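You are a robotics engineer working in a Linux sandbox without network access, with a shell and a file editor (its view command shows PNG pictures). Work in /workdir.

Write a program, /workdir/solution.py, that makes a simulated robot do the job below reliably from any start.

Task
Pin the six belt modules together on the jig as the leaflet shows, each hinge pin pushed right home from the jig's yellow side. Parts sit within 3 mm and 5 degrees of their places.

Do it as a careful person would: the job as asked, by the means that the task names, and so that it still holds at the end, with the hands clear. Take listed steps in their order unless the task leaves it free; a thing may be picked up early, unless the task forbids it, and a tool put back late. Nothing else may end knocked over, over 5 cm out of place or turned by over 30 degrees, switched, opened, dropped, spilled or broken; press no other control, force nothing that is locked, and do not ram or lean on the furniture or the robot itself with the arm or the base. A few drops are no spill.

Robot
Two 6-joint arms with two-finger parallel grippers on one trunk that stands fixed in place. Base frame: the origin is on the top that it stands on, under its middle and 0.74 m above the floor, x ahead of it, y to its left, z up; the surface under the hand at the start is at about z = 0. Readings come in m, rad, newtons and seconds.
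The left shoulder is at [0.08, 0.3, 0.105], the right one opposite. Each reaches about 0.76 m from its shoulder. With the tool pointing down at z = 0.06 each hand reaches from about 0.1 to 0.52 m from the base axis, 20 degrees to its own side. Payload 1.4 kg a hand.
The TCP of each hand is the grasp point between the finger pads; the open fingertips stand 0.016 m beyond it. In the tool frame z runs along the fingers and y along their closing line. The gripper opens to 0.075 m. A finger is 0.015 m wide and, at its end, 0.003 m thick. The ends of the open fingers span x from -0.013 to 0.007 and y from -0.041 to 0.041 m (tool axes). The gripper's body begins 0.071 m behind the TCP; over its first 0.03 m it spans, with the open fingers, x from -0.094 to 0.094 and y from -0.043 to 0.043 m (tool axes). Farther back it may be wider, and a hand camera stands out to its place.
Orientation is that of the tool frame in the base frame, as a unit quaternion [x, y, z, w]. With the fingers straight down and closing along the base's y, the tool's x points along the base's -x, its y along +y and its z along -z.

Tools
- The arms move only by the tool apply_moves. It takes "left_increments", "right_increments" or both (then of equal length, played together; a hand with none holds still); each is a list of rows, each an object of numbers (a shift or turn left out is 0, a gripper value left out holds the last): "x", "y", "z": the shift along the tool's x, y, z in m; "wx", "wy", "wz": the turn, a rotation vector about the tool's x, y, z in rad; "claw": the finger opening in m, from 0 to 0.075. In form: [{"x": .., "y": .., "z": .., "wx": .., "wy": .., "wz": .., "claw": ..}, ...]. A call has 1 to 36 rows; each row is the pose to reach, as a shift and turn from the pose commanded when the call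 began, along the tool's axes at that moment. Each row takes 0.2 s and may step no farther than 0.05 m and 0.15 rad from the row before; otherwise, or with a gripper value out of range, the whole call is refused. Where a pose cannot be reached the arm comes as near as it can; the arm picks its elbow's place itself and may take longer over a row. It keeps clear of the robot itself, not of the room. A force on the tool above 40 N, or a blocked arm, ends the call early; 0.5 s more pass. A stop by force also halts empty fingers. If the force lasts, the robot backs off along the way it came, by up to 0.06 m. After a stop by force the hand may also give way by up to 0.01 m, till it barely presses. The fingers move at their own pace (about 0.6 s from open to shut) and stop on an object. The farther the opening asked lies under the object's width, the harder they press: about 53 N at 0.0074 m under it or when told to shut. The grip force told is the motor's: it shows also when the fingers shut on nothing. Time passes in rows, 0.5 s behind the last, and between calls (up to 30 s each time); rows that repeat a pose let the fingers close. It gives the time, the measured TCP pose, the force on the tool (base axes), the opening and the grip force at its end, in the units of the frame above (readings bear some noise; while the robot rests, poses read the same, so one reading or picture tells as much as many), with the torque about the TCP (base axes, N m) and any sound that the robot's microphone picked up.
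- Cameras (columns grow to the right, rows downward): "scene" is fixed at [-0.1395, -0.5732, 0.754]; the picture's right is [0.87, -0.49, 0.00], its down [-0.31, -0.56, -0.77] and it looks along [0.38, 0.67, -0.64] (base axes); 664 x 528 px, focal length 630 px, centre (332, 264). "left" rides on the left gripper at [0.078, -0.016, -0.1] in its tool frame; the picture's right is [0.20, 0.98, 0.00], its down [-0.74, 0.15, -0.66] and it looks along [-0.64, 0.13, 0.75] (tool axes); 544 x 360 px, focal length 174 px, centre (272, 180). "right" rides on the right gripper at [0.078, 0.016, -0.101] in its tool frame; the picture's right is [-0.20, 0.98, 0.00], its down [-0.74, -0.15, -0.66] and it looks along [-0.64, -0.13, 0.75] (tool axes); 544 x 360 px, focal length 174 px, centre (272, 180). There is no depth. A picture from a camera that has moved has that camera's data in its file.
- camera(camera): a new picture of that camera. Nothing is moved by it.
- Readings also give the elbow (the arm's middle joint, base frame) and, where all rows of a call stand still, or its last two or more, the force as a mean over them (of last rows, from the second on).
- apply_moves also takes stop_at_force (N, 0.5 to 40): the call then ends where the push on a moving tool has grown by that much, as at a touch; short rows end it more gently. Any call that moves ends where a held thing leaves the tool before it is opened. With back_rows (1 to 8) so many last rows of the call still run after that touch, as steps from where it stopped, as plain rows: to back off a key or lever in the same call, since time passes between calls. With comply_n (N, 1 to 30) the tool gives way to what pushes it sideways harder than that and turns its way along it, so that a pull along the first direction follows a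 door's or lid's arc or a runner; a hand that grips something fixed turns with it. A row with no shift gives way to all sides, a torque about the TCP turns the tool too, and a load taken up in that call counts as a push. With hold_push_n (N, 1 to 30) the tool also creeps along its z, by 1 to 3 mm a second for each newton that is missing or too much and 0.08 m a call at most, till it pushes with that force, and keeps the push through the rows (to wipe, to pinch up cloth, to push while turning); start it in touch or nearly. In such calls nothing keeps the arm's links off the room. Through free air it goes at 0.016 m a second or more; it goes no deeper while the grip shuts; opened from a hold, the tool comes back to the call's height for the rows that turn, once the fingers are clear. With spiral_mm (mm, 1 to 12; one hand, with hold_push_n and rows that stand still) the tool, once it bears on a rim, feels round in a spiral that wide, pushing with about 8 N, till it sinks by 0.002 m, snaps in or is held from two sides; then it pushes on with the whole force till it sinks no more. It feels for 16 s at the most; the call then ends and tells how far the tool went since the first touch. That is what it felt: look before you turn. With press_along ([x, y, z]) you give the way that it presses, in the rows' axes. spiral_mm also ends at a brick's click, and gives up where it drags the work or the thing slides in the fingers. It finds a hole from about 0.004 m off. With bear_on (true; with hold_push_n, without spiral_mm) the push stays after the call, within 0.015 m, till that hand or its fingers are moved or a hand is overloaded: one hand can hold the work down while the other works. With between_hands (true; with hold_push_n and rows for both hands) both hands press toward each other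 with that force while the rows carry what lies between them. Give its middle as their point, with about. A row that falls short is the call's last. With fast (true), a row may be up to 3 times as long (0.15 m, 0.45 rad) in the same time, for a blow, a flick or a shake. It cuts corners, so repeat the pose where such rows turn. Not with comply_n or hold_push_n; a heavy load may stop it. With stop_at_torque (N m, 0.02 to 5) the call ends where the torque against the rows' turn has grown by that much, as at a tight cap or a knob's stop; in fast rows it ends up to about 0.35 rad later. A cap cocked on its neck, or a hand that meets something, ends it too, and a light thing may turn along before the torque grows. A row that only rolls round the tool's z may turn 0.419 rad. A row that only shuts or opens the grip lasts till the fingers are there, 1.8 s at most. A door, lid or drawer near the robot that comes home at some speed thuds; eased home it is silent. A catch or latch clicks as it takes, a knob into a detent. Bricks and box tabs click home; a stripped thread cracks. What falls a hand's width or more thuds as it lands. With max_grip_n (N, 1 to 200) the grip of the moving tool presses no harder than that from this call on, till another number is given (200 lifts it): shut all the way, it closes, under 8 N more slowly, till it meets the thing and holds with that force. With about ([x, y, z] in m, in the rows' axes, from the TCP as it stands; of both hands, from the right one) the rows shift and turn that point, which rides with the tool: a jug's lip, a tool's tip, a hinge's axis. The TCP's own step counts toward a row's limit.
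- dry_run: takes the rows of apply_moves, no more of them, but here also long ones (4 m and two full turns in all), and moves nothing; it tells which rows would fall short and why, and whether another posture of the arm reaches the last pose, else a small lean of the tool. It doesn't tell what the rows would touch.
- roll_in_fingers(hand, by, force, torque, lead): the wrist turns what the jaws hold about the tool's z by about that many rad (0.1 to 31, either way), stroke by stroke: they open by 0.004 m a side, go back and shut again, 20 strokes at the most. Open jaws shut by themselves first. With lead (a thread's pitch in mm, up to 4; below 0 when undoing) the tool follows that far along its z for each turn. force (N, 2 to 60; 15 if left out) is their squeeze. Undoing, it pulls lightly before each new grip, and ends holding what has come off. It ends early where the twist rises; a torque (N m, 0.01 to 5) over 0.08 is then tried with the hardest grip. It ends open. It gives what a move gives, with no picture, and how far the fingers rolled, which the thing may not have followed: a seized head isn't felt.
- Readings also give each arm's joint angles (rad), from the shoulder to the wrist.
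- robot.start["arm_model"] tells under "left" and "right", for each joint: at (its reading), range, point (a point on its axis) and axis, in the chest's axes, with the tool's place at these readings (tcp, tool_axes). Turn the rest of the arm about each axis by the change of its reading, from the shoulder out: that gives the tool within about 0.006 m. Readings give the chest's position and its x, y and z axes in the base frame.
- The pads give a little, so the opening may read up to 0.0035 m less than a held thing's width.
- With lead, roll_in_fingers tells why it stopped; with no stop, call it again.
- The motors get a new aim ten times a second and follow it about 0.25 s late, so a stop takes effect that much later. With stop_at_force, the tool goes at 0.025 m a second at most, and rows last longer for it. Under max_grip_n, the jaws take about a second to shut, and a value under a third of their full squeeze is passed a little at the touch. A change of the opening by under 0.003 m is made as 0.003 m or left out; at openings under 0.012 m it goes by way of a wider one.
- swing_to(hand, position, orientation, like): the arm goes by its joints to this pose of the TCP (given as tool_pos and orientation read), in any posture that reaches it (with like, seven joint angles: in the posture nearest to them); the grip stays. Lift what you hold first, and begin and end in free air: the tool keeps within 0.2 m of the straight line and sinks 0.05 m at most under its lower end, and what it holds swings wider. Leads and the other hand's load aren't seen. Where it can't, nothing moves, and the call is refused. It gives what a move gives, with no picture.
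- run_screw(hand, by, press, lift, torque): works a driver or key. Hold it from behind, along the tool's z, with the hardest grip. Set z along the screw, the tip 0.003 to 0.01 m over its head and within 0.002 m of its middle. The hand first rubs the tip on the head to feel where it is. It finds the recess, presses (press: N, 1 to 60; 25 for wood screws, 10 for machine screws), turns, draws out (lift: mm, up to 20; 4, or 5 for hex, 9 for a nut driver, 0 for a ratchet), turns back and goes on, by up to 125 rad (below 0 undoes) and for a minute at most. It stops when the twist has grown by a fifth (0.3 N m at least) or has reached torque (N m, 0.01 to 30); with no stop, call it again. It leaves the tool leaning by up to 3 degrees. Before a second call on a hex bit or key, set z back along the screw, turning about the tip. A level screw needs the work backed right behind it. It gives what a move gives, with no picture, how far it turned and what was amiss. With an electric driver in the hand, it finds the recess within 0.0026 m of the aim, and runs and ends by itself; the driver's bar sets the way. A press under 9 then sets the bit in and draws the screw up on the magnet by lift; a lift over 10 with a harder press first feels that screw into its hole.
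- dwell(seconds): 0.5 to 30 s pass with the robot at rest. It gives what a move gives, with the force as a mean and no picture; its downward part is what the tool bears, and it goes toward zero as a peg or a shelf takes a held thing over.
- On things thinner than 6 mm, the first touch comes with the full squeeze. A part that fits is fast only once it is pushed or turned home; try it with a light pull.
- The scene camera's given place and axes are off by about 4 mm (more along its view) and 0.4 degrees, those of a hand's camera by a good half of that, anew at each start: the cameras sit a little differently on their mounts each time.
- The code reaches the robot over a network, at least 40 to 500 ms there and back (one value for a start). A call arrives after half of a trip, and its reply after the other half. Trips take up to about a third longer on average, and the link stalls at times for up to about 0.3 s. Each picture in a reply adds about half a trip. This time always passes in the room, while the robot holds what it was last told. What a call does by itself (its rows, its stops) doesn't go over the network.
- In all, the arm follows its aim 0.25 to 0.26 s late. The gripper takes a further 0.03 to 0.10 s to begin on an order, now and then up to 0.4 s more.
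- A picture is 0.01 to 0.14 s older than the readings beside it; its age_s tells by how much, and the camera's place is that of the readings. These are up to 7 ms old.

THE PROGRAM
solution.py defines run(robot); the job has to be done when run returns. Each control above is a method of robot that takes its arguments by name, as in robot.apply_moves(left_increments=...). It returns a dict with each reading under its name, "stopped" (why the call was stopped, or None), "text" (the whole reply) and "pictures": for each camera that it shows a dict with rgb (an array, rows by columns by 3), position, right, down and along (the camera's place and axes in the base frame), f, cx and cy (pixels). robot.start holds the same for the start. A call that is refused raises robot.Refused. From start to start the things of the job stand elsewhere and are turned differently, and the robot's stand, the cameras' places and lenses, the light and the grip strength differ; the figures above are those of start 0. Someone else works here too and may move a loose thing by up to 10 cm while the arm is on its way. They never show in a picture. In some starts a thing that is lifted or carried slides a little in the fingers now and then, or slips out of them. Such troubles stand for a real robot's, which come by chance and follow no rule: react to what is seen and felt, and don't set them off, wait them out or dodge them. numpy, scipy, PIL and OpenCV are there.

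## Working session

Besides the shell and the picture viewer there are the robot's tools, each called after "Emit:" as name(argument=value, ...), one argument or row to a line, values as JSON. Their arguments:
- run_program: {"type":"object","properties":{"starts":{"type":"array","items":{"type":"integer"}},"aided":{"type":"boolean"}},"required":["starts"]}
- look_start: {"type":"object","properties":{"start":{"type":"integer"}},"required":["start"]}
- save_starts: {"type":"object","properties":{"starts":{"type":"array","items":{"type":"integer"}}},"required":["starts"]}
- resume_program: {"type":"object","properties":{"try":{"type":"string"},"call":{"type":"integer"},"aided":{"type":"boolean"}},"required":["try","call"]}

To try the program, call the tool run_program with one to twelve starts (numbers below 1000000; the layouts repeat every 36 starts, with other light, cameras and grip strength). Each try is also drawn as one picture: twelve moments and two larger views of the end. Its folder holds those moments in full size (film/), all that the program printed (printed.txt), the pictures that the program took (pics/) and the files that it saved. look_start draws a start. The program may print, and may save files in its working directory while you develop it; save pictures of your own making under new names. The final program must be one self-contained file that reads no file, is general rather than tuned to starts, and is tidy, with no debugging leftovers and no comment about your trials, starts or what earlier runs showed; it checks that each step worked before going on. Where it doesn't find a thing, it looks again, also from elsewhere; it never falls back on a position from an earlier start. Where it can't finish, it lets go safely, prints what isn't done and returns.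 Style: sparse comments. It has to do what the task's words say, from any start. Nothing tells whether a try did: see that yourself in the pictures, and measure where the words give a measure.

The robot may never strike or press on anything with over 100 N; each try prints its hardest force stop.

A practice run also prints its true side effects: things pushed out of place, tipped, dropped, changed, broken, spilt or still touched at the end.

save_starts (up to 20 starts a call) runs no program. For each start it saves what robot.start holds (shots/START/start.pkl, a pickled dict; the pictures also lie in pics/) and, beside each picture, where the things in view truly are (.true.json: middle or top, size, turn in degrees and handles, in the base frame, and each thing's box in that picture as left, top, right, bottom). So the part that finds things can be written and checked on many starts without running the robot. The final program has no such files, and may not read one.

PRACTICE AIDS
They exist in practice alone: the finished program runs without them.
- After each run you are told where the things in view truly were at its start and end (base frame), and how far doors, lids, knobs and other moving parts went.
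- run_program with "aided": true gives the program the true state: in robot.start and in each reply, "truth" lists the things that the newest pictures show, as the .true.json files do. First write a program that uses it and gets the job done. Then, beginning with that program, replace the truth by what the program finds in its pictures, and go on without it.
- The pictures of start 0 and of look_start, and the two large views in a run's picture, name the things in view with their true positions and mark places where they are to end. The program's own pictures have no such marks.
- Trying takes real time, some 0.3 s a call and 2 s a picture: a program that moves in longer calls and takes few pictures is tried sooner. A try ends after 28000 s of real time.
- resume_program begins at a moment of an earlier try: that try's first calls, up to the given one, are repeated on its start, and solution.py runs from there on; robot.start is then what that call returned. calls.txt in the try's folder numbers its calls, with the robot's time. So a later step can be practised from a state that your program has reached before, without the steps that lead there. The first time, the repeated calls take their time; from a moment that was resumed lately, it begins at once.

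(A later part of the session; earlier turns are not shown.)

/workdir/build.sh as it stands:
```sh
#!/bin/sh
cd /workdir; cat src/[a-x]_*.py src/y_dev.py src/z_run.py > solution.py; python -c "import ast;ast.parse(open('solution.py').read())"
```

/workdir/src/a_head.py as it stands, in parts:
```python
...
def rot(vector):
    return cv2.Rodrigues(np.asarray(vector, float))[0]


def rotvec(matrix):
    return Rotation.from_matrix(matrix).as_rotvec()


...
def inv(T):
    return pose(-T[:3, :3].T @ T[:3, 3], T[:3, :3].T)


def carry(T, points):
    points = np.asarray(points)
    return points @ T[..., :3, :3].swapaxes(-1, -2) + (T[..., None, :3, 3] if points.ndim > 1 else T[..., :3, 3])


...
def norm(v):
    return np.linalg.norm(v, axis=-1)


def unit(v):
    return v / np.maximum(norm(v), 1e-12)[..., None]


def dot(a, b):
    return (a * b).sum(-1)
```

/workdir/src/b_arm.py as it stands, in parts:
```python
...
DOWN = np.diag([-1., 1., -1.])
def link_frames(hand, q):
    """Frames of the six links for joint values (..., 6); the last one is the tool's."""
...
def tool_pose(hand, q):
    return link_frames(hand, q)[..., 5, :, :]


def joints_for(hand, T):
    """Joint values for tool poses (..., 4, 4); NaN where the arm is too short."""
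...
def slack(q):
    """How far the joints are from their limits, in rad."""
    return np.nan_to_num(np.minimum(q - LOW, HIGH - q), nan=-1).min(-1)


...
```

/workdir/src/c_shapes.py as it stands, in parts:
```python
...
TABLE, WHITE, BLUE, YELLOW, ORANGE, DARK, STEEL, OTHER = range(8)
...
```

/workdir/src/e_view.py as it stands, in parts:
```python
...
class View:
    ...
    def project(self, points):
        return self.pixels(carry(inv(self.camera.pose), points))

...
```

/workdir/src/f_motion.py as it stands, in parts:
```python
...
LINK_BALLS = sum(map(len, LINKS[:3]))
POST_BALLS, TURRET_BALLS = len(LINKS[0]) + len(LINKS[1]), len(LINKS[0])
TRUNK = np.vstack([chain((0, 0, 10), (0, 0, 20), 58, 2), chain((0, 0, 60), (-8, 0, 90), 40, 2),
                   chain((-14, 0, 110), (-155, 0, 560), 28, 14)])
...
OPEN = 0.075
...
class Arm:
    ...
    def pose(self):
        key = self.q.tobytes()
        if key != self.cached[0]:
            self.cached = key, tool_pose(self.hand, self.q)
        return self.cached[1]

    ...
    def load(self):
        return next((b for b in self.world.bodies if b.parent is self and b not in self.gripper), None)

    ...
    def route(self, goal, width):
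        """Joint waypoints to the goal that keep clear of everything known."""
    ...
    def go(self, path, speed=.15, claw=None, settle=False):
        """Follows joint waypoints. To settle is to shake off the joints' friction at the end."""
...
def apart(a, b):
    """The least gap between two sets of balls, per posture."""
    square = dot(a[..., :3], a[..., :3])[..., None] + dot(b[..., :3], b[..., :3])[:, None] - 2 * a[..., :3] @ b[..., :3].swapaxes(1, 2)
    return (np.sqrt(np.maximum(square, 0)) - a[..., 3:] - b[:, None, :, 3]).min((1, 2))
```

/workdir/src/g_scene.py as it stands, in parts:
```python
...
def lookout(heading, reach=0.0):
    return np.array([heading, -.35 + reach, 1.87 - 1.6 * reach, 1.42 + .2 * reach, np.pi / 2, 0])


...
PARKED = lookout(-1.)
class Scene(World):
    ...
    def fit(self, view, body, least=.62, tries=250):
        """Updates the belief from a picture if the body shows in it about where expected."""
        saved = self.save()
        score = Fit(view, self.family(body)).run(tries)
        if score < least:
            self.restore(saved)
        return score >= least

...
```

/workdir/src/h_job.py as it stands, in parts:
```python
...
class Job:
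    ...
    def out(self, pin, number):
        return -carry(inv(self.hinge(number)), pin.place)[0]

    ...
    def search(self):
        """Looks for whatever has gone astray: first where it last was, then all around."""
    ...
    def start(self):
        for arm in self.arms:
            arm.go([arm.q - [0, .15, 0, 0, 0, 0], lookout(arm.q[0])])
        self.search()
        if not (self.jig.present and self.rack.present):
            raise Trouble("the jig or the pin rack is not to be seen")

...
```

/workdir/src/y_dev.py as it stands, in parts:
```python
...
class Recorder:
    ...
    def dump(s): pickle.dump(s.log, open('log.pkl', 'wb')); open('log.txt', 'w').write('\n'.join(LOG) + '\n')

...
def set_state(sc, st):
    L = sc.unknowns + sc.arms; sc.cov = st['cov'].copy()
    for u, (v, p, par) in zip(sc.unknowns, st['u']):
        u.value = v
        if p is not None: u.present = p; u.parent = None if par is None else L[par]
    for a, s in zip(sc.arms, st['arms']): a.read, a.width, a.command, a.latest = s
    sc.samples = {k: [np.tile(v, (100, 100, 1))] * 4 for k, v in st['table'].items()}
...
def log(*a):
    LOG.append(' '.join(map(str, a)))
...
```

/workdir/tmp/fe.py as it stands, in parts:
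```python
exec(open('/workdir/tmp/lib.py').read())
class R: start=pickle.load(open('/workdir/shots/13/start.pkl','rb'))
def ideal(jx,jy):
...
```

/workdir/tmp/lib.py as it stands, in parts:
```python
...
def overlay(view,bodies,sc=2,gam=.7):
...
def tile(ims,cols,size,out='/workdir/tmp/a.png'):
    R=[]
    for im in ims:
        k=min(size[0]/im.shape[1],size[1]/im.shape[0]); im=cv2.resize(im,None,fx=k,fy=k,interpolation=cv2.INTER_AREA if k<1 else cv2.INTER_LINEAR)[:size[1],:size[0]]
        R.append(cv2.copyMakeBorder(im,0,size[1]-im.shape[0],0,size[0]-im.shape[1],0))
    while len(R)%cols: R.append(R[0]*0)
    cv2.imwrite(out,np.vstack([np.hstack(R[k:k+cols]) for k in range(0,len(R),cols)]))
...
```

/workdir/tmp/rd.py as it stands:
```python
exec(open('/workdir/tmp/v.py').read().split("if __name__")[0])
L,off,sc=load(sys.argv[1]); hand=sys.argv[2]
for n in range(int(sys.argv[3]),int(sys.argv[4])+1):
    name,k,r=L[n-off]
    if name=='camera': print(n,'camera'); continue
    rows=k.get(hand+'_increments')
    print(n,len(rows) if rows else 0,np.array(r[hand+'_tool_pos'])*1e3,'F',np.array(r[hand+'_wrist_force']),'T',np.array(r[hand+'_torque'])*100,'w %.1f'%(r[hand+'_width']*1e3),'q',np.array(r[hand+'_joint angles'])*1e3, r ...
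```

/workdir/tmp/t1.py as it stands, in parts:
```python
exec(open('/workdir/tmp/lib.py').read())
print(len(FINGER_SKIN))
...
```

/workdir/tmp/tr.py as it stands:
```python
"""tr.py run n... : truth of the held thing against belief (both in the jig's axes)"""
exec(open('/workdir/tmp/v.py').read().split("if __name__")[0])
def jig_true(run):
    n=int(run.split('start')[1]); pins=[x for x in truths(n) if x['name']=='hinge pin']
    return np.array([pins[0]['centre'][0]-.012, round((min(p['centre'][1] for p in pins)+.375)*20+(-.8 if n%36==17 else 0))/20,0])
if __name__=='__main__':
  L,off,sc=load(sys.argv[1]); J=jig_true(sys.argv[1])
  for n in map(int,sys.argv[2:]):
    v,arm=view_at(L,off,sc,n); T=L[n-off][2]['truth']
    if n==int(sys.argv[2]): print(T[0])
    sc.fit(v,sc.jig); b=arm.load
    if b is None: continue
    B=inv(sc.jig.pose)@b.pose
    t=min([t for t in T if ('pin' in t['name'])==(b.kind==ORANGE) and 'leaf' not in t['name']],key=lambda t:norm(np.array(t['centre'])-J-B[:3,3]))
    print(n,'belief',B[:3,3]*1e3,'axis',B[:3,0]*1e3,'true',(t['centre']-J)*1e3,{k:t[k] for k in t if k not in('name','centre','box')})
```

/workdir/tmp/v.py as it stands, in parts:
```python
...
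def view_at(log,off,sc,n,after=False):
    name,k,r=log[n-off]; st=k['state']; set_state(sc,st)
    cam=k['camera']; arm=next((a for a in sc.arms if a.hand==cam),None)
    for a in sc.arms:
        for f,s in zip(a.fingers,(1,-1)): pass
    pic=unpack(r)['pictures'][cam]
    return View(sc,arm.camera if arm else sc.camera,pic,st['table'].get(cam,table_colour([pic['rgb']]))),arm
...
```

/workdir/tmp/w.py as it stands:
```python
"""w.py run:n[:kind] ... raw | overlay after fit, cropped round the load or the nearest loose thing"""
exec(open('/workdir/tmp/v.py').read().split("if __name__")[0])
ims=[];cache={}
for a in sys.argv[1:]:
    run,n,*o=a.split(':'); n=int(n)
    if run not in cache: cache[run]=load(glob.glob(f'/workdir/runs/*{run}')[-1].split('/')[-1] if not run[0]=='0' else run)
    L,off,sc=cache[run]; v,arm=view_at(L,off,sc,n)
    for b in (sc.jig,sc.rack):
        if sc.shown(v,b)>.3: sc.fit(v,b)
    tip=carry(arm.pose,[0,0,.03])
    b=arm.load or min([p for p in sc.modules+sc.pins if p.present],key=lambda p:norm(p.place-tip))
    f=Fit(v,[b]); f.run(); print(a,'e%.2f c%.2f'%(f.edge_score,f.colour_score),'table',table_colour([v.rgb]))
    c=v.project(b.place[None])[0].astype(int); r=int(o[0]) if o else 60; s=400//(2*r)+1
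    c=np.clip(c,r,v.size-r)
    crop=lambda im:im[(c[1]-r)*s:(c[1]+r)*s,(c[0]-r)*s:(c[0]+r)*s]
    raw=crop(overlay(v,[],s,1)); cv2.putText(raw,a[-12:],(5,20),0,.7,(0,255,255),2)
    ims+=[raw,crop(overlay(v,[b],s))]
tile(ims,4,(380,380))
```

```bash
cd /workdir && cat > tmp/sl.py <<'E'
exec(open('/workdir/tmp/tr.py').read().split("if __name__=='__main__':\n  L")[0])
for run in sys.argv[1:]:
    L,off,sc=load(run); J=jig_true(run); first=None; print(run); line=''
    for i,(name,k,r) in enumerate(L):
        if name!='camera' or k['camera']=='scene' or 'state' not in k: continue
        set_state(sc,k['state']); arm=next(a for a in sc.arms if a.hand==k['camera']); b=arm.load
        if b is None:
            if line: print(line[:230])
            first=None; line=''; continue
        if first is None: first=b.value.copy(); line=f'{i+off} k{b.kind}:'; cnt=0
        cnt+=1
        if cnt>5: continue
        v,arm=view_at(L,off,sc,i+off); b=arm.load
        if not sc.fit(v,sc.jig) : continue
        B=inv(sc.jig.pose)@arm.pose@first
        c=carry(B,[0,0,.014*(b.kind==BLUE)])
        T=[t for t in r['truth'] if ('pin' in t['name'])==(b.kind==ORANGE) and 'leaf' not in t['name']]
        if not T: continue
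        t=min(T,key=lambda t:norm(np.array(t['centre'])-J-c))
        line+=' (%.0f %.0f %.0f t%d h%d)'%(*((t['centre']-J-c)*1e3),t['tilt'],np.diff(t['foot_top_z'])[0]*1e3+.5)
E
(python tmp/sl.py 018_start145 018_start149 018_start151 > tmp/o1 &  python tmp/sl.py 018_start150 018_start153 018_start146 > tmp/o2; wait); cat tmp/o1 tmp/o2
```

```text
018_start145
31 k1: (0 1 1 t0 h16) (1 1 1 t1 h16) (0 1 1 t1 h17)
55 k2: (1 2 3 t3 h47) (0 1 3 t2 h47) (0 1 4 t2 h47) (-0 1 3 t2 h46)
81 k1: (-0 -1 1 t0 h16) (0 -1 1 t0 h16) (-0 -1 0 t1 h17) (-0 -1 1 t0 h16) (0 -1 1 t1 h17)
103 k1: (2 -2 -1 t0 h16) (0 -1 -1 t1 h17) (1 -1 -1 t1 h16)
121 k2: (-1 -0 1 t0 h45) (0 1 2 t2 h46) (-0 1 3 t2 h46) (-1 1 1 t2 h47) (0 1 2 t2 h46)
018_start149
32 k1: (-0 -0 2 t0 h16) (-1 0 2 t1 h17) (0 -0 3 t1 h17) (0 -0 2 t1 h17)
52 k2: (-1 -1 1 t0 h45) (-1 1 3 t3 h47) (-1 1 3 t3 h48) (-0 1 3 t3 h48)
72 k2: (-0 -1 3 t0 h45) (-1 -2 3 t1 h45) (-0 -2 3 t1 h45) (-0 -2 3 t1 h45)
91 k1: (0 1 0 t0 h16) (-0 1 1 t0 h16) (-0 0 1 t0 h16) (-0 0 1 t0 h17) (-0 1 1 t1 h17)
118 k1: (0 -1 2 t1 h17)
134 k1: (0 1 1 t0 h16) (-0 0 0 t0 h16) (-0 1 0 t0 h16) (-0 0 0 t1 h16) (-0 0 0 t0 h16)
157 k2: (-1 -0 0 t0 h44) (-1 1 2 t2 h47) (-0 0 1 t1 h45) (0 0 1 t1 h45) (-0 0 2 t1 h45)
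018_start151
31 k1: (1 1 -2 t1 h17) (1 1 -0 t1 h17) (0 1 1 t1 h17)
52 k2: (1 1 2 t3 h47) (0 2 2 t2 h47) (1 1 2 t2 h46) (-0 1 2 t2 h46)
80 k1: (0 -0 1 t0 h16) (0 0 -0 t1 h18) (1 0 -0 t1 h17) (0 0 -0 t1 h17) (0 0 -1 t1 h17)
104 k1: (-1 0 1 t0 h17) (-0 -0 2 t0 h16) (0 -0 2 t1 h17) (0 -0 2 t1 h17)
125 k2: (0 2 3 t3 h47) (0 1 2 t2 h46) (0 1 2 t2 h46)
144 k1: (-1 -0 1 t0 h16) (0 -1 1 t0 h16) (0 -1 1 t1 h17) (1 -0 0 t2 h18)
165 k1: (-0 0 -0 t0 h16) (-1 -1 1 t1 h17) (0 -1 0 t0 h16) (0 0 1 t0 h16)
186 k4: (-2 1 0 t14 h15) (-2 -0 2 t14 h14) (-2 -0 1 t14 h14) (-2 -1 2 t13 h15)
228 k4: (-0 1 1 t13 h15) (-1 -0 1 t4 h13) (-1 0 1 t4 h13) (-1 -0 1 t4 h13)
273 k4: (-0 -0 0 t14 h15)
332 k4: (-0 -1 1 t25 h16) (-0 -1 1 t44 h18) (-0 -1 1 t44 h17) (-1 -1 1 t44 h17) (-1 -1 1 t45 h18)
377 k4: (-0 1 0 t21 h16) (-1 -0 2 t52 h17) (-0 0 0 t52 h17) (-1 -0 1 t52 h17)
018_start150
31 k1: (2 -1 1 t0 h16) (1 0 2 t0 h16) (2 0 2 t0 h16) (1 0 3 t0 h17)
51 k2: (-0 -0 -0 t0 h44) (-0 1 3 t4 h48) (-1 1 2 t4 h47) (-0 1 3 t4 h47) (0 1 3 t4 h47)
77 k2: (1 -1 3 t0 h44) (2 -2 3 t2 h46) (2 -1 3 t2 h46)
94 k1: (0 1 1 t0 h16) (1 -1 2 t0 h16) (1 -1 1 t0 h17)
112 k1: (1 -1 -0 t0 h16) (-0 -0 1 t2 h18) (-1 1 1 t1 h17)
130 k2: (2 -3 -3 t3 h47)
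145 k2: (1 0 1 t0 h44) (-1 -1 2 t2 h47) (-1 -1 1 t2 h46)
164 k1: (0 2 -2 t0 h16)
178 k1: (0 -1 0 t0 h16) (-0 -0 1 t1 h18) (-1 -0 1 t1 h17)
196 k4: (-2 -0 -14 t27 h41) (0 -8 -9 t48 h27) (1 -4 -3 t45 h19) (-0 -2 -2 t41 h19) (-0 -3 -2 t41 h18)
302 k4: (-2 0 16 t17 h15) (-3 9 16 t47 h20) (-3 9 15 t47 h19) (-3 9 15 t47 h19) (-3 9 15 t47 h19)
357 k4: (-4 0 15 t15 h15) (-6 2 14 t11 h25) (-5 2 15 t10 h24) (-5 3 15 t10 h23) (-5 3 15 t10 h24)
463 k4: (0 -1 0 t176 h17) (-0 1 -0 t155 h17) (-0 0 0 t156 h18) (-1 0 1 t156 h17)
018_start153
39 k1: (-1 1 -0 t0 h16) (-0 -0 2 t1 h18) (-0 0 1 t1 h18)
57 k2: (-2 0 0 t0 h44) (-0 0 2 t1 h45) (-1 0 2 t1 h46)
76 k1: (-1 -0 2 t0 h16) (0 0 1 t0 h16) (-0 0 1 t0 h16) (0 0 1 t0 h17)
96 k1: (0 -0 1 t0 h17) (-1 -0 1 t1 h18) (-0 -0 1 t1 h17)
113 k2: (-0 -0 2 t1 h46) (0 0 2 t1 h45)
131 k1: (-1 1 1 t1 h17) (-0 1 0 t1 h17) (-1 1 0 t1 h17) (0 1 1 t1 h17)
166 k4: (-1 -1 14 t105 h40) (-1 -5 14 t84 h37) (1 -6 13 t84 h32) (1 -5 14 t85 h30)
222 k4: (-0 -0 0 t20 h16) (-0 -1 1 t39 h17) (-1 -0 1 t40 h17) (-0 -0 1 t39 h18) (-1 -0 1 t39 h18)
269 k4: (-0 0 -0 t15 h15) (-1 -0 1 t55 h18) (-1 -0 1 t56 h17) (-1 1 1 t56 h17) (-1 1 1 t56 h16)
313 k4: (1 1 -1 t14 h15) (-1 -0 1 t34 h17) (-1 -1 1 t34 h17) (-1 -1 2 t35 h17)
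018_start146
32 k1: (0 -0 0 t0 h16) (-0 -0 2 t1 h17) (0 0 2 t1 h17)
50 k2: (-1 -1 2 t2 h46) (-0 -0 1 t2 h47) (-0 -1 2 t1 h46) (-0 -0 1 t1 h46)
72 k1: (-1 -2 -0 t0 h16) (-1 -1 1 t0 h16) (0 -1 0 t1 h17) (0 -0 1 t1 h17) (-1 -1 1 t1 h17)
94 k1: (-0 -0 1 t0 h16) (-1 -0 1 t1 h16) (-0 0 0 t0 h17)
112 k2: (0 0 1 t0 h44) (-1 0 1 t2 h47) (-1 -0 1 t2 h46) (-0 -0 0 t1 h45) (-1 -0 1 t2 h46)
138 k1: (0 -0 -0 t1 h17) (-0 -1 -1 t1 h17)
159 k4: (-0 1 1 t18 h15) (-1 -0 0 t18 h15) (-1 0 0 t18 h16) (-0 0 1 t18 h15) (-0 0 1 t18 h16)
205 k4: (-0 -0 -0 t14 h15) (-1 0 0 t13 h15) (-1 -0 -0 t13 h14) (-1 0 -0 t13 h15) (-1 0 0 t13 h15)
525 k4: (-0 -1 3 t16 h18) (-1 0 4 t17 h22) (-1 -0 4 t17 h22) (-1 -0 4 t16 h21) (-1 0 3 t17 h23)
656 k4: (-1 0 0 t16 h15) (-2 0 1 t7 h13) (-1 -0 0 t6 h14) (-1 -1 -0 t6 h13) (-2 0 1 t7 h14)
```

```bash
cd /workdir && python tmp/rd.py 018_start151 right 268 275 | cut -c1-110; python tmp/rd.py 018_start153 left 151 156| cut -c1-110;  python tmp/rd.py 018_start150 right 192 197| cut -c1-110; python tmp/w.py 018_start151:273:30 018_start151:332:30 018_start150:196:40 018_start150:198:40 018_start153:153:30 018_start153:222:30; python - <<'E'
import pickle
for s,n in ((151,274),(153,155)):
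    L=pickle.load(open(f'/workdir/runs/018_start{s}/log.pkl','rb'))
    print(L[n][2]['text'][:900]); print([ (x['centre'],x['yaw'],x['tilt']) for x in L[n][2].get('truth',[]) if 'pin' in x['name']])
E
```

```text
268 2 [ 233.8 -251.    32. ] F [-1.7 -1.6 -1.3] T [ 3. -3. -1.] w 24.1 q [ 215.  -42.    0. 2262.  993. 1562. 
269 2 [ 233.5 -252.    31.3] F [3.7 2.2 0.3] T [-7.  6. -7.] w 24.1 q [ 204.  -47.    0. 2269.  986. 1553.  20
270 camera
271 4 [ 232.6 -252.6   31.3] F [-0.3  0.   0.4] T [ 0.  2. -1.] w 10.4 q [ 208.  -45.    0. 2269.  991. 1560. 
272 7 [ 236.  -252.8   89.2] F [ 0.9  0.5 -0.8] T [-1.  0.  0.] w 10.4 q [ 204. -101.    0. 2080. 1236. 1560. 
273 camera
274 18 [206.6 -93.  111.7] F [0.  0.5 0.3] T [ 2.  3. -1.] w 0.0 q [ 770.  -58.    0. 1943. 1143. 1457.  693.]
275 3 [260.9 -89.4 121.7] F [-1.7 -0.6 -1.1] T [7. 1. 0.] w 75.0 q [ 721.  127.    0. 1693. 1250. 1590.  721.]
151 2 [241.4  59.7  34. ] F [ 2.7 -2.3 -0.1] T [-2. -3. -3.] w 24.0 q [ 794.  442.    0. 1693. 1185. 1520.  76
152 2 [242.7  60.3  35.5] F [-4.4  3.3 -0.5] T [ 1. -2.  6.] w 24.0 q [ 789.  440.    0. 1691. 1187. 1517.  75
153 camera
154 4 [242.3  59.6  36.6] F [-1.4  0.7  0.2] T [-1. -4.  1.] w 10.6 q [ 791.  440.    0. 1688. 1190. 1513.  75
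155 7 [247.7  59.   93.5] F [ 0.5 -0.4 -0.6] T [ 0. -2. -2.] w 0.0 q [ 780.  412.    0. 1497. 1408. 1513.  742
156 15 [287.3  75.2 118.5] F [ 0.2 -0.5 -0.1] T [ 0. -8.  2.] w 74.8 q [ 667.  225.    0. 1593. 1401. 1616. 17
192 4 [ 236.7 -403.6   30.8] F [0.2 0.1 1. ] T [4. 0. 1.] w 24.4 q [-456.  -24.    0. 2234.  941. 1546. -456.]
193 camera
194 4 [ 235.9 -403.    30.2] F [0.3 0.1 0.8] T [ 2. -1. -1.] w 10.6 q [-452.  -28.    0. 2238.  941. 1548. -45
195 7 [ 236.2 -403.    88.6] F [-2.5  1.  -2.5] T [-3. -3.  3.] w 10.2 q [-452.  -91.    0. 2058. 1183. 1550. 
196 camera
197 13 [ 170.8 -276.1   74.7] F [ 1.  -2.   5.4] T [ -8. -41.   7.] w 10.6 q [ 654. -208.    0. 2320. 1346. 20
018_start151:273:30 e0.49 c0.89 table [ 97. 124. 119.]
018_start151:332:30 e0.52 c0.90 table [100. 128. 122.]
018_start150:196:40 e0.19 c0.62 table [103. 126. 111.]
018_start150:198:40 e0.41 c0.81 table [ 95. 116. 102.]
018_start153:153:30 e0.99 c0.90 table [103. 127. 109.]
018_start153:222:30 e0.53 c0.93 table [103. 127. 109.]
clock: 557.1
left_tool_pos: [0.1586, 0.4595, 0.1884]
left_orientation: [-0.459, 0.876, 0.083, 0.119]
left_wrist_force: [0.2, -0.5, 0.0]
left_torque: [0.02, 0.02, -0.01]
left_width: 0.068
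left_finger_force: 0.1
left_joint angles: [-0.983, -0.379, 0.0, 1.864, 1.368, 1.602, -0.021]
left_elbow: [0.0171, 0.2349, 0.35]
right_tool_pos: [0.2066, -0.093, 0.1117]
right_orientation: [-0.042, 0.996, 0.08, 0.005]
right_wrist_force: [0.0, 0.5, 0.3]
right_torque: [0.02, 0.03, -0.01]
right_width: 0.0
right_finger_force: 43.8
right_joint angles: [0.77, -0.058, 0.0, 1.943, 1.143, 1.457, 0.693]
right_elbow: [0.0629, -0.2971, 0.3689]
right joints allow a turn about the tool's z of: [1.396, -2.967]
chest position: [-0.0001, -0.0, 0.1051]
chest axes: [[1.0, 0.0, 0.0], [0.0, 1.0, 0.0], [0.0, 0.0, 1.0]]
heard: thud
stopped in row 11 (right hand): the held thing left the tool; the commanded pose is now the measu
[([0.26, -0.153, 0.056], -96.0, 75), ([0.267, -0.298, 0.021], -90.0, 15), ([0.267, -0.339, 0.021], -90.0, 15), ([0.25, -0.088, 0.044], -89.0, 5), ([0.249, -0.126, 0.044], -89.0, 23)]
clock: 361.6
left_tool_pos: [0.2477, 0.059, 0.0935]
left_orientation: [0.017, 0.996, 0.039, -0.083]
left_wrist_force: [0.5, -0.4, -0.6]
left_torque: [0.0, -0.02, -0.02]
left_width: 0.0
left_finger_force: 38.2
left_joint angles: [0.78, 0.412, 0.0, 1.497, 1.408, 1.513, 0.742]
left_elbow: [0.149, 0.2119, 0.3468]
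right_tool_pos: [0.1551, -0.4482, 0.1809]
right_orientation: [0.479, 0.873, -0.046, 0.086]
right_wrist_force: [0.1, -0.9, -0.3]
right_torque: [0.01, -0.01, -0.01]
right_width: 0.075
right_finger_force: 0.2
right_joint angles: [-1.002, -0.344, 0.0, 1.866, 1.424, 1.571, 0.002]
right_elbow: [0.0229, -0.242, 0.3541]
left joints allow a turn about the tool's z of: [2.967, -1.222]
chest position: [-0.0001, 0.0001, 0.1051]
chest axes: [[1.0, 0.0, 0.0], [0.0, 1.0, 0.0], [0.0, 0.0, 1.0]]
stopped in row 7 (left hand): the held thing left the tool; the commanded pose is now the measured one
[([0.24, 0.049, 0.018], 142.0, 98), ([0.267, 0.002, 0.021], -90.0, 15), ([0.267, -0.039, 0.021], -90.0, 15), ([0.267, -0.084, 0.021], -90.0, 15), ([0.267, -0.125, 0.021], -90.0, 15)]
```

View /workdir/tmp/a.png

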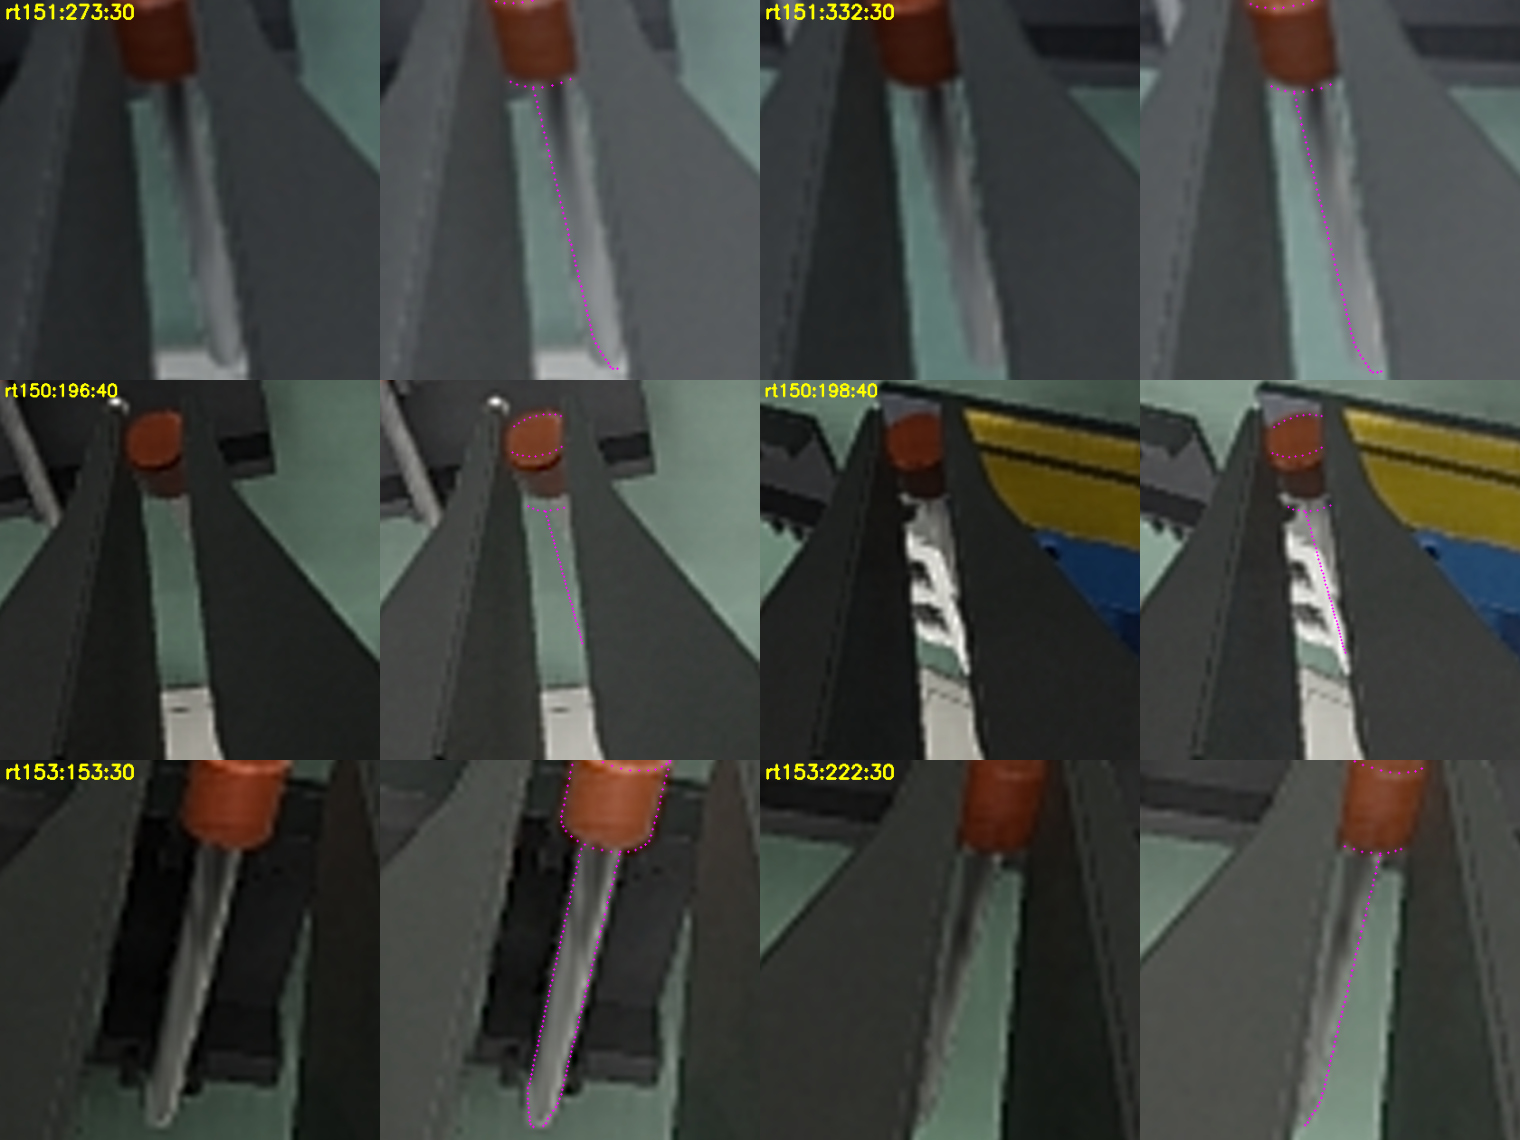

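```bash
cd /workdir && grep -A12 "MODULE 1 left" runs/018_start150/log.txt | sed -n 5,13p | cut -c1-80; cat > tmp/t3.py <<'E'
exec(open('/workdir/tmp/v.py').read().split("if __name__")[0])
ims=[]
for run,n in (('018_start150',51),('018_start146',50),('018_start153',57),('018_start151',52)):
    L,off,sc=load(run); v,arm=view_at(L,off,sc,n); b=arm.load
    s=7; im=overlay(v,[b],s,.55); c=(v.project(carry(b.pose,[[0,0,.012]]))[0]*s).astype(int)
    ims.append(im[max(c[1]-330,0):c[1]+330,c[0]-400:c[0]+400])
tile(ims,2,(800,660))
E
python tmp/t3.py
```

```text
   width 0.0541
      [51] 2 ok e0.74 c0.89 n461 
   load True 1.42
      [53] 2 ok e0.72 c0.84 n455 
   load True 0.17
      [53] 2 ok e0.72 c0.84 n458 
      [53] jig ok e0.70 c0.91 n1036 [-1.3  7.7  1.9 -7.8  4.5 -2.9]
      [53] rack ok e0.78 c0.85 n193 [ 0.   0.5 -0.2  0.1  1.4  0.3]
      [55] 2 ok e0.65 c0.82 n463 
```

View /workdir/tmp/a.png

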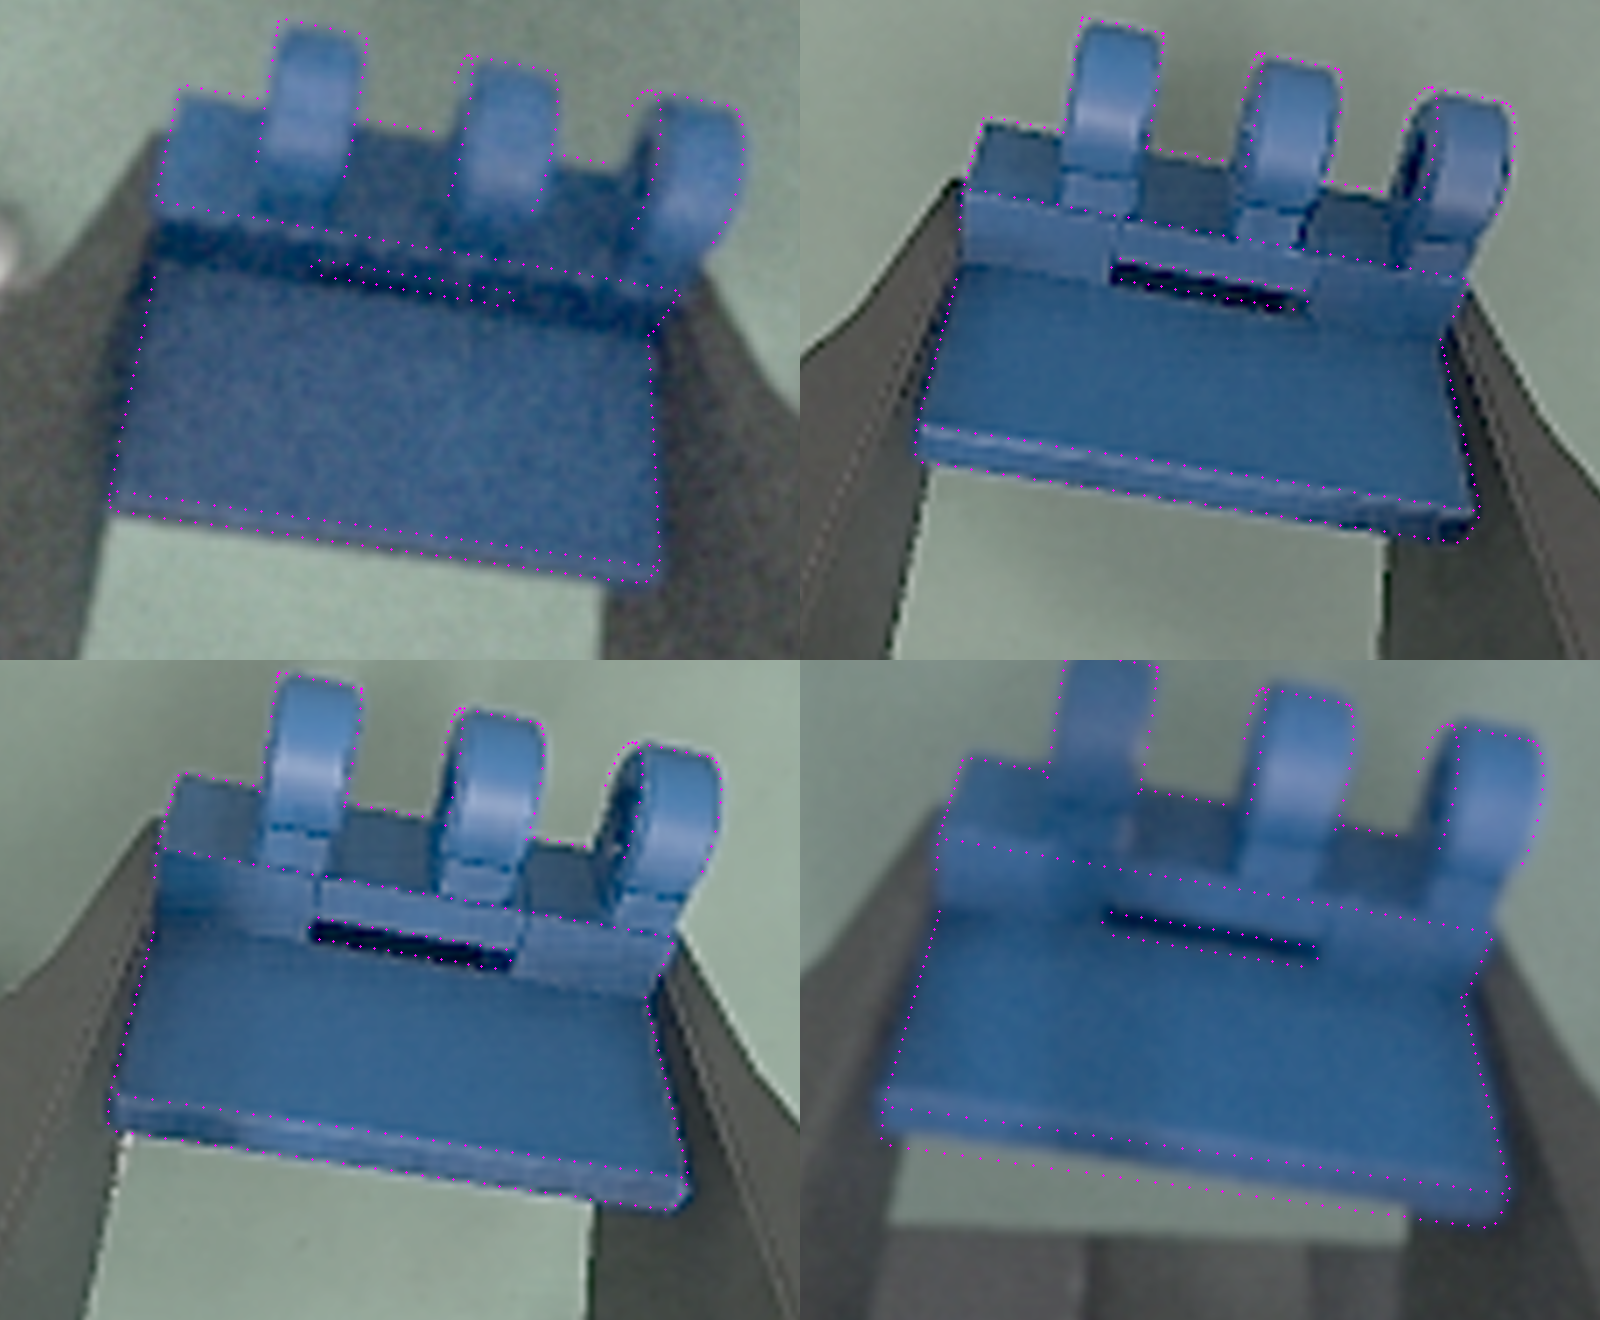

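```bash
cd /workdir && cp src/z_run.py tmp/z_run_main.py && cat > src/z_run.py <<'E'

def run(robot):
    job = Job(robot); sc = job.scene
    for arm in sc.arms:
        arm.go([arm.q - [0, .15, 0, 0, 0, 0], lookout(arm.q[0])])
    L, R = sc.arms
    L.go(L.route(PARKED, OPEN), .25); R.go(R.route(lookout(.3, .45), OPEN), .25)
    rng = np.random.default_rng(1); out = []
    def row(T):
        D = inv(R.command) @ T
        return dict(zip(("x", "y", "z", "wx", "wy", "wz"), map(float, np.r_[D[:3, 3], rotvec(D[:3, :3])])))
    q0 = joints_for('right', R.command)
    while len(out) < 1500:
        p = rng.uniform([.02, -.45, .02], [.27, .3, .2])
        T = pose(p, rot(np.r_[rng.normal(size=2) * .35, 0]) @ rot(rng.uniform(-np.pi, np.pi) * Z) @ DOWN)
        q = joints_for('right', T)
        if slack(q) < .02: continue
        balls = R.balls(q[None]); moving, own = balls[:, TURRET_BALLS:], balls[:, :POST_BALLS]
        d = min(apart(moving, np.vstack([TRUNK, L.balls(PARKED)])[None])[0], apart(balls[:, LINK_BALLS + 2:], own)[0])
        if not -.015 < d < .07: continue
        far = T.copy(); v = unit((p - (np.array([.06, -.3, 0]) if p[1] < -.15 else 0)) * [1, 1, 0] + [.05, 0, 0]); far[:3, 3] += .1 * v + .03 * X
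        qf = joints_for('right', far)
        if slack(qf) < .02: continue
        rows = [row(tool_pose('right', q0 + (qf - q0) * s)) for s in (.25, .5, .75, 1)] + [row(T)]
        try: r = robot.dry_run(right_increments=rows)
        except robot.Refused as e: r = {'text': 'REFUSED ' + str(e)}
        out.append((q, T, d, r['text']))
    pickle.dump(out, open('probe.pkl', 'wb'))
    for o in out[:4]: print(o[2], o[3][:300])
E
./build.sh; cp tmp/z_run_main.py src/z_run.py
```

```text
(no output)
```

Emit:
run_program(
  starts=[13],
  aided=true,
)

```text
start 13: the program ran to its end; ended at 586 s after 1504 calls; force stops 0; side effects: none; picture: runs/019_start13/film.png
truly, at the start (base frame, m): belt module middle [0.21, 0.149, 0.008], turned 53.0 degrees; flight module middle [0.304, 0.207, 0.022], turned 25.0 degrees; belt module middle [0.333, 0.11, 0.008], turned 117.0 degrees; belt module middle [0.164, 0.304, 0.008], turned 149.0 degrees; flight module middle [0.273, 0.398, 0.022], turned 51.0 degrees; belt module middle [0.376, 0.368, 0.008], turned -30.0 degrees; hinge pin middle [0.267, -0.253, 0.021], turned -90.0 degrees; hinge pin middle [0.267, -0.298, 0.021], turned -90.0 degrees; hinge pin middle [0.267, -0.339, 0.021], turned -90.0 degrees; hinge pin middle [0.267, -0.384, 0.021], turned -90.0 degrees; hinge pin middle [0.267, -0.425, 0.021], turned -90.0 degrees; leaflet middle [0.518, -0.022, 0.133], turned -86.0 degrees
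truly, at the end (base frame, m): belt module middle [0.21, 0.149, 0.008], turned 53.0 degrees; flight module middle [0.304, 0.207, 0.022], turned 25.0 degrees; belt module middle [0.333, 0.11, 0.008], turned 117.0 degrees; belt module middle [0.164, 0.304, 0.008], turned 149.0 degrees; flight module middle [0.273, 0.398, 0.022], turned 51.0 degrees; belt module middle [0.376, 0.368, 0.008], turned -30.0 degrees; hinge pin middle [0.267, -0.253, 0.021], turned -90.0 degrees; hinge pin middle [0.267, -0.298, 0.021], turned -90.0 degrees; hinge pin middle [0.267, -0.339, 0.021], turned -90.0 degrees; hinge pin middle [0.267, -0.384, 0.021], turned -90.0 degrees; hinge pin middle [0.267, -0.425, 0.021], turned -90.0 degrees; leaflet middle [0.518, -0.022, 0.133], turned -86.0 degrees
0.04737258384924592 every row is in reach
0.005753451849903508 every row is in reach
0.02460557836757051 every row is in reach
0.01597049245616631 every row is in reach
```

```bash
cd /workdir && cat > tmp/pr.py <<'E'
exec(open('/workdir/tmp/lib.py').read())
import re,collections
P=pickle.load(open('/workdir/runs/019_start13/probe.pkl','rb'))
C=collections.Counter(re.sub(r'[-\d.]+','#',p[3])[:260] for p in P)
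for k,v in C.most_common(10): print(v,k)
bad=np.array(['row 5' in p[3] and 'body' in p[3].split('row 5')[-1] for p in P]); d=np.array([p[2] for p in P]); ok=np.array([p[3].startswith('every') for p in P])
for lo in np.arange(-.015,.07,.005):
    m=(d>=lo)&(d<lo+.005); print('%.3f'%lo,m.sum(),bad[m].sum(),ok[m].sum())
E
python tmp/pr.py
```

```text
1075 every row is in reach
169 right hand would fall short: row # (row #: the arm would meet the robot's body; short by # m and # rad; no clear posture reaches the last pose from here; it does with the tool turned by [#, #, #] rad about the base axes)
155 right hand would fall short: row # (row #: the arm would meet the robot's body; short by # m and # rad; no clear posture reaches the last pose from here)
18 right hand would fall short: row #, # (row #: the arm would meet the robot's body; short by # m and # rad; another posture of the arm reaches the last pose)
13 right hand would fall short: row #, # (row #: the arm would meet the other arm; short by # m and # rad; another posture of the arm reaches the last pose)
12 right hand would fall short: row # (row #: the arm would meet the robot's body; short by # m and # rad; another posture of the arm reaches the last pose)
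10 right hand would fall short: row #, # (row #: the arm would meet the robot's body; short by # m and # rad; no clear posture reaches the last pose from here; it does with the tool turned by [#, #, #] rad about the base axes)
10 right hand would fall short: row #, # (row #: the arm would meet the other arm; short by # m and # rad; no clear posture reaches the last pose from here)
7 right hand would fall short: row #, # (row #: joint # at its end (# is at the shoulder); short by # m and # rad; another posture of the arm reaches the last pose)
6 right hand would fall short: row #, # (row #: joint # at its end (# is at the shoulder); short by # m and # rad; no clear posture reaches the last pose from here; it does with the tool turned by [#, #, #] rad about the base axes)
-0.015 58 54 3
-0.010 77 50 22
-0.005 73 42 24
0.000 78 47 24
0.005 91 28 56
0.010 91 29 54
0.015 94 26 58
0.020 94 16 68
0.025 85 15 66
0.030 114 13 94
0.035 97 7 83
0.040 105 3 99
0.045 87 2 82
0.050 97 1 91
0.055 87 0 84
0.060 90 3 85
0.065 82 0 82
```

```bash
cd /workdir && cat > tmp/pr2.py <<'E'
exec(open('/workdir/tmp/lib.py').read())
import re
from scipy.optimize import minimize
P=pickle.load(open('/workdir/runs/019_start13/probe.pkl','rb'))
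P=[p for p in P if p[3].startswith('every') or re.match(r"right hand would fall short: row 5 \(row 5: the arm would meet the robot's body",p[3])]
q=np.array([p[0] for p in P]); T=np.array([p[1] for p in P]); bad=np.array([not p[3].startswith('every') for p in P])
short=np.array([float(re.search(r'short by ([\d.]+) m',p[3]).group(1)) if b else 0 for p,b in zip(P,bad)])
F=link_frames('right',q)
class R: start=pickle.load(open('/workdir/shots/13/start.pkl','rb'))
sc=Scene(R); A=sc.arms[1]; B=A.balls(q)
dT=apart(B[:,TURRET_BALLS:],TRUNK[None]); dO=apart(B[:,LINK_BALLS+2:],B[:,:POST_BALLS])
if __name__=='__main__':
  print(len(P),bad.sum())
  for name,d,o in (('trunk',dT,dO),('own',dO,dT)):
    m0=o>.07; print(name,[(int(lo*1e3),int((m&bad).sum()),int(m.sum())) for lo in np.arange(-.015,.07,.005) for m in [m0&(d>=lo)&(d<lo+.005)]])
  im=np.full((1100,1500,3),255,np.uint8)
  for k,(nm,pts) in enumerate((('tcp',T[:,:3,3]),('palm',carry(T,np.array([0,0,-.09]))),('wrist',F[:,4,:3,3]))):
    for p,b in zip(pts,bad): cv2.circle(im,(int(k*500+130+p[0]*1200),int(420-p[1]*1200)),3,(0,0,255) if b else (0,160,0),-1)
    cv2.circle(im,(k*500+130,420),6,(0,0,0),-1); cv2.circle(im,(k*500+130+72,420+360),6,(0,0,0),-1); cv2.putText(im,nm,(k*500+10,30),0,1,(0,0,0))
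  cv2.imwrite('tmp/a.png',im)
E
python tmp/pr2.py
```

```text
1411 336
trunk [(-15, 12, 15), (-9, 11, 18), (-4, 10, 19), (0, 7, 14), (5, 3, 25), (10, 2, 23), (15, 5, 28), (20, 3, 22), (25, 3, 22), (30, 3, 25), (35, 1, 20), (40, 1, 36), (45, 0, 20), (50, 0, 27), (55, 1, 29), (60, 1, 22), (65, 0, 28)]
own [(-15, 39, 39), (-9, 35, 47), (-4, 31, 45), (0, 37, 51), (5, 23, 51), (10, 23, 55), (15, 15, 47), (20, 11, 53), (25, 11, 48), (30, 8, 74), (35, 5, 59), (40, 2, 59), (45, 1, 54), (50, 0, 57), (55, 0, 56), (60, 2, 59), (65, 0, 56)]
```

View /workdir/tmp/a.png

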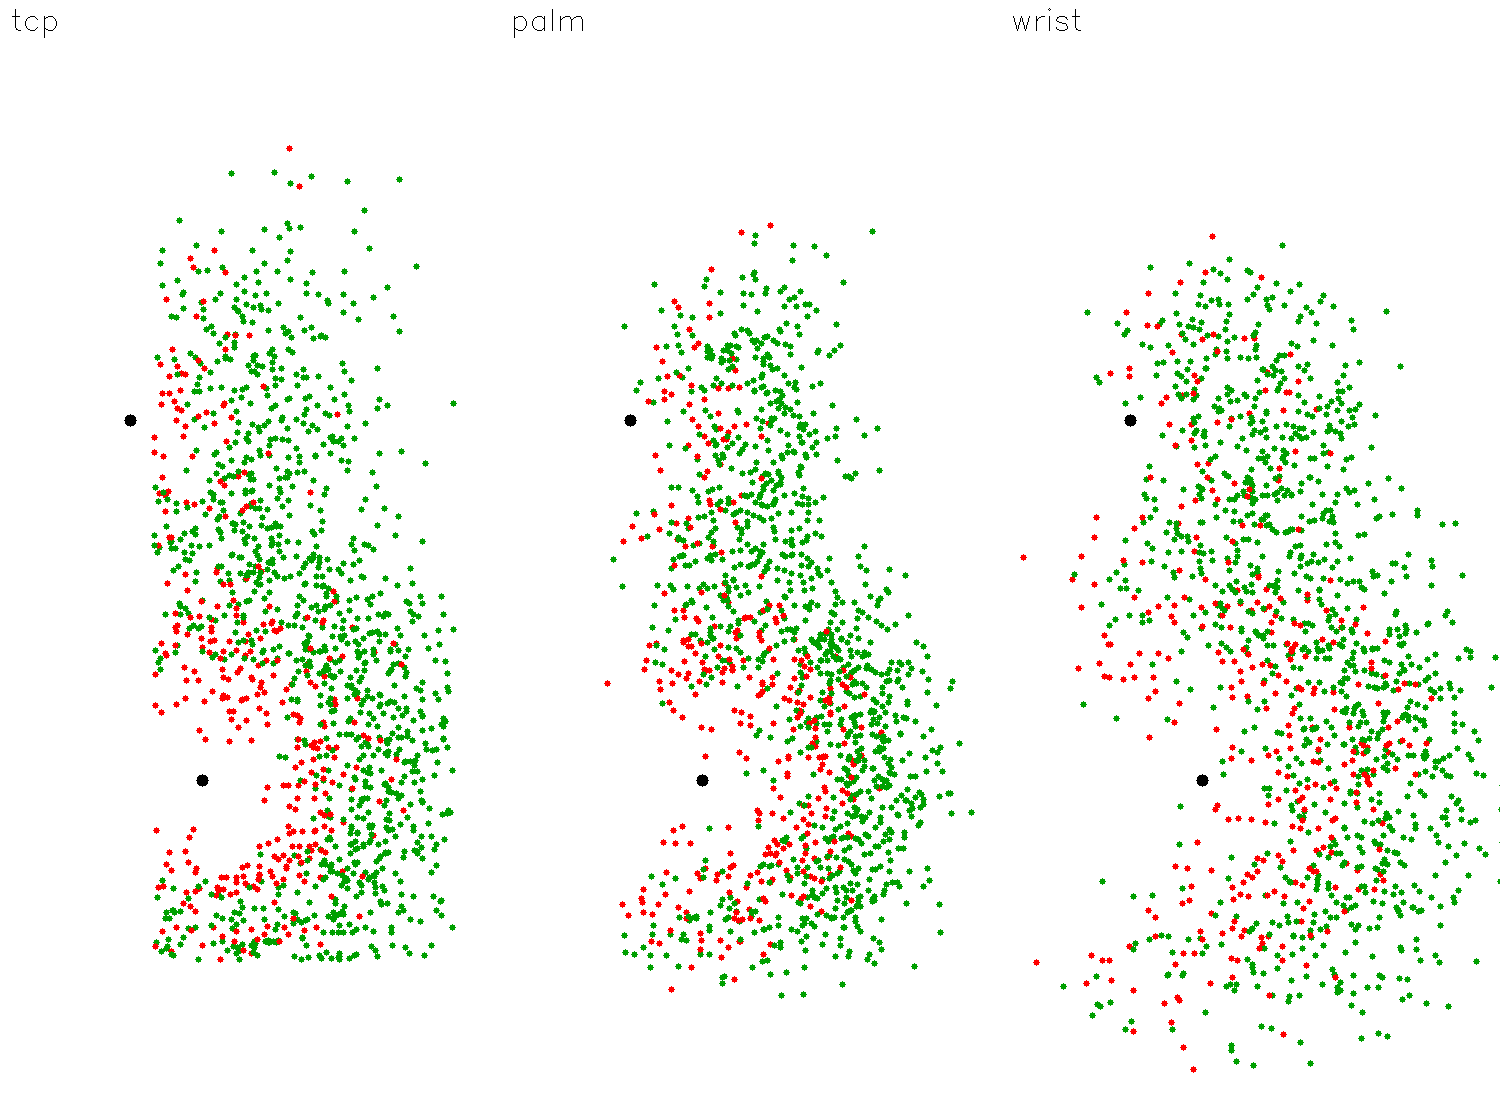

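```bash
cd /workdir && cat > tmp/pr3.py <<'E'
exec(open('/workdir/tmp/pr2.py').read().split("if __name__")[0])
def segd(p,a,b):
    t=np.clip(dot(p-a,b-a)/np.maximum(dot(b-a,b-a),1e-12),0,1); return norm(p-a-t[...,None]*(b-a))
im=np.full((1000,1500,3),255,np.uint8)
for r,(m,pt) in enumerate(((dT>dO,carry(F[:,1],np.zeros(3))),(dT<dO,None))):
    if pt is None:
        pt=np.c_[0*T[:,0,0],0*T[:,0,0],np.clip(carry(T,np.array([0,0,-.09]))[:,2],0,.105)]
    loc=np.einsum('nji,nj->ni',T[:,:3,:3],pt-T[:,:3,3])
    for k,(i,j) in enumerate(((0,1),(0,2),(1,2))):
        for p,b in zip(loc[m],bad[m]):
            if k==0 and not -.14<p[2]<-.02: continue
            if k==1 and abs(p[1])>.05: continue
            if k==2 and abs(p[0]+.02)>.05: continue
            cv2.circle(im,(int(k*500+250+p[i]*1200),int(r*500+250-(p[j]+.08*(j==2))*1200)),3,(0,0,255) if b else (0,160,0),-1)
        cv2.drawMarker(im,(k*500+250,r*500+250-96*(j==2)),(0,0,0)); cv2.putText(im,'xyz'[i]+'xyz'[j],(k*500+10,r*500+30),0,1,(0,0,0))
        cv2.line(im,(k*500+10,r*500+480),(k*500+130,r*500+480),(0,0,0))
cv2.imwrite('tmp/a.png',im)
E
python tmp/pr3.py
```

```text
(no output)
```

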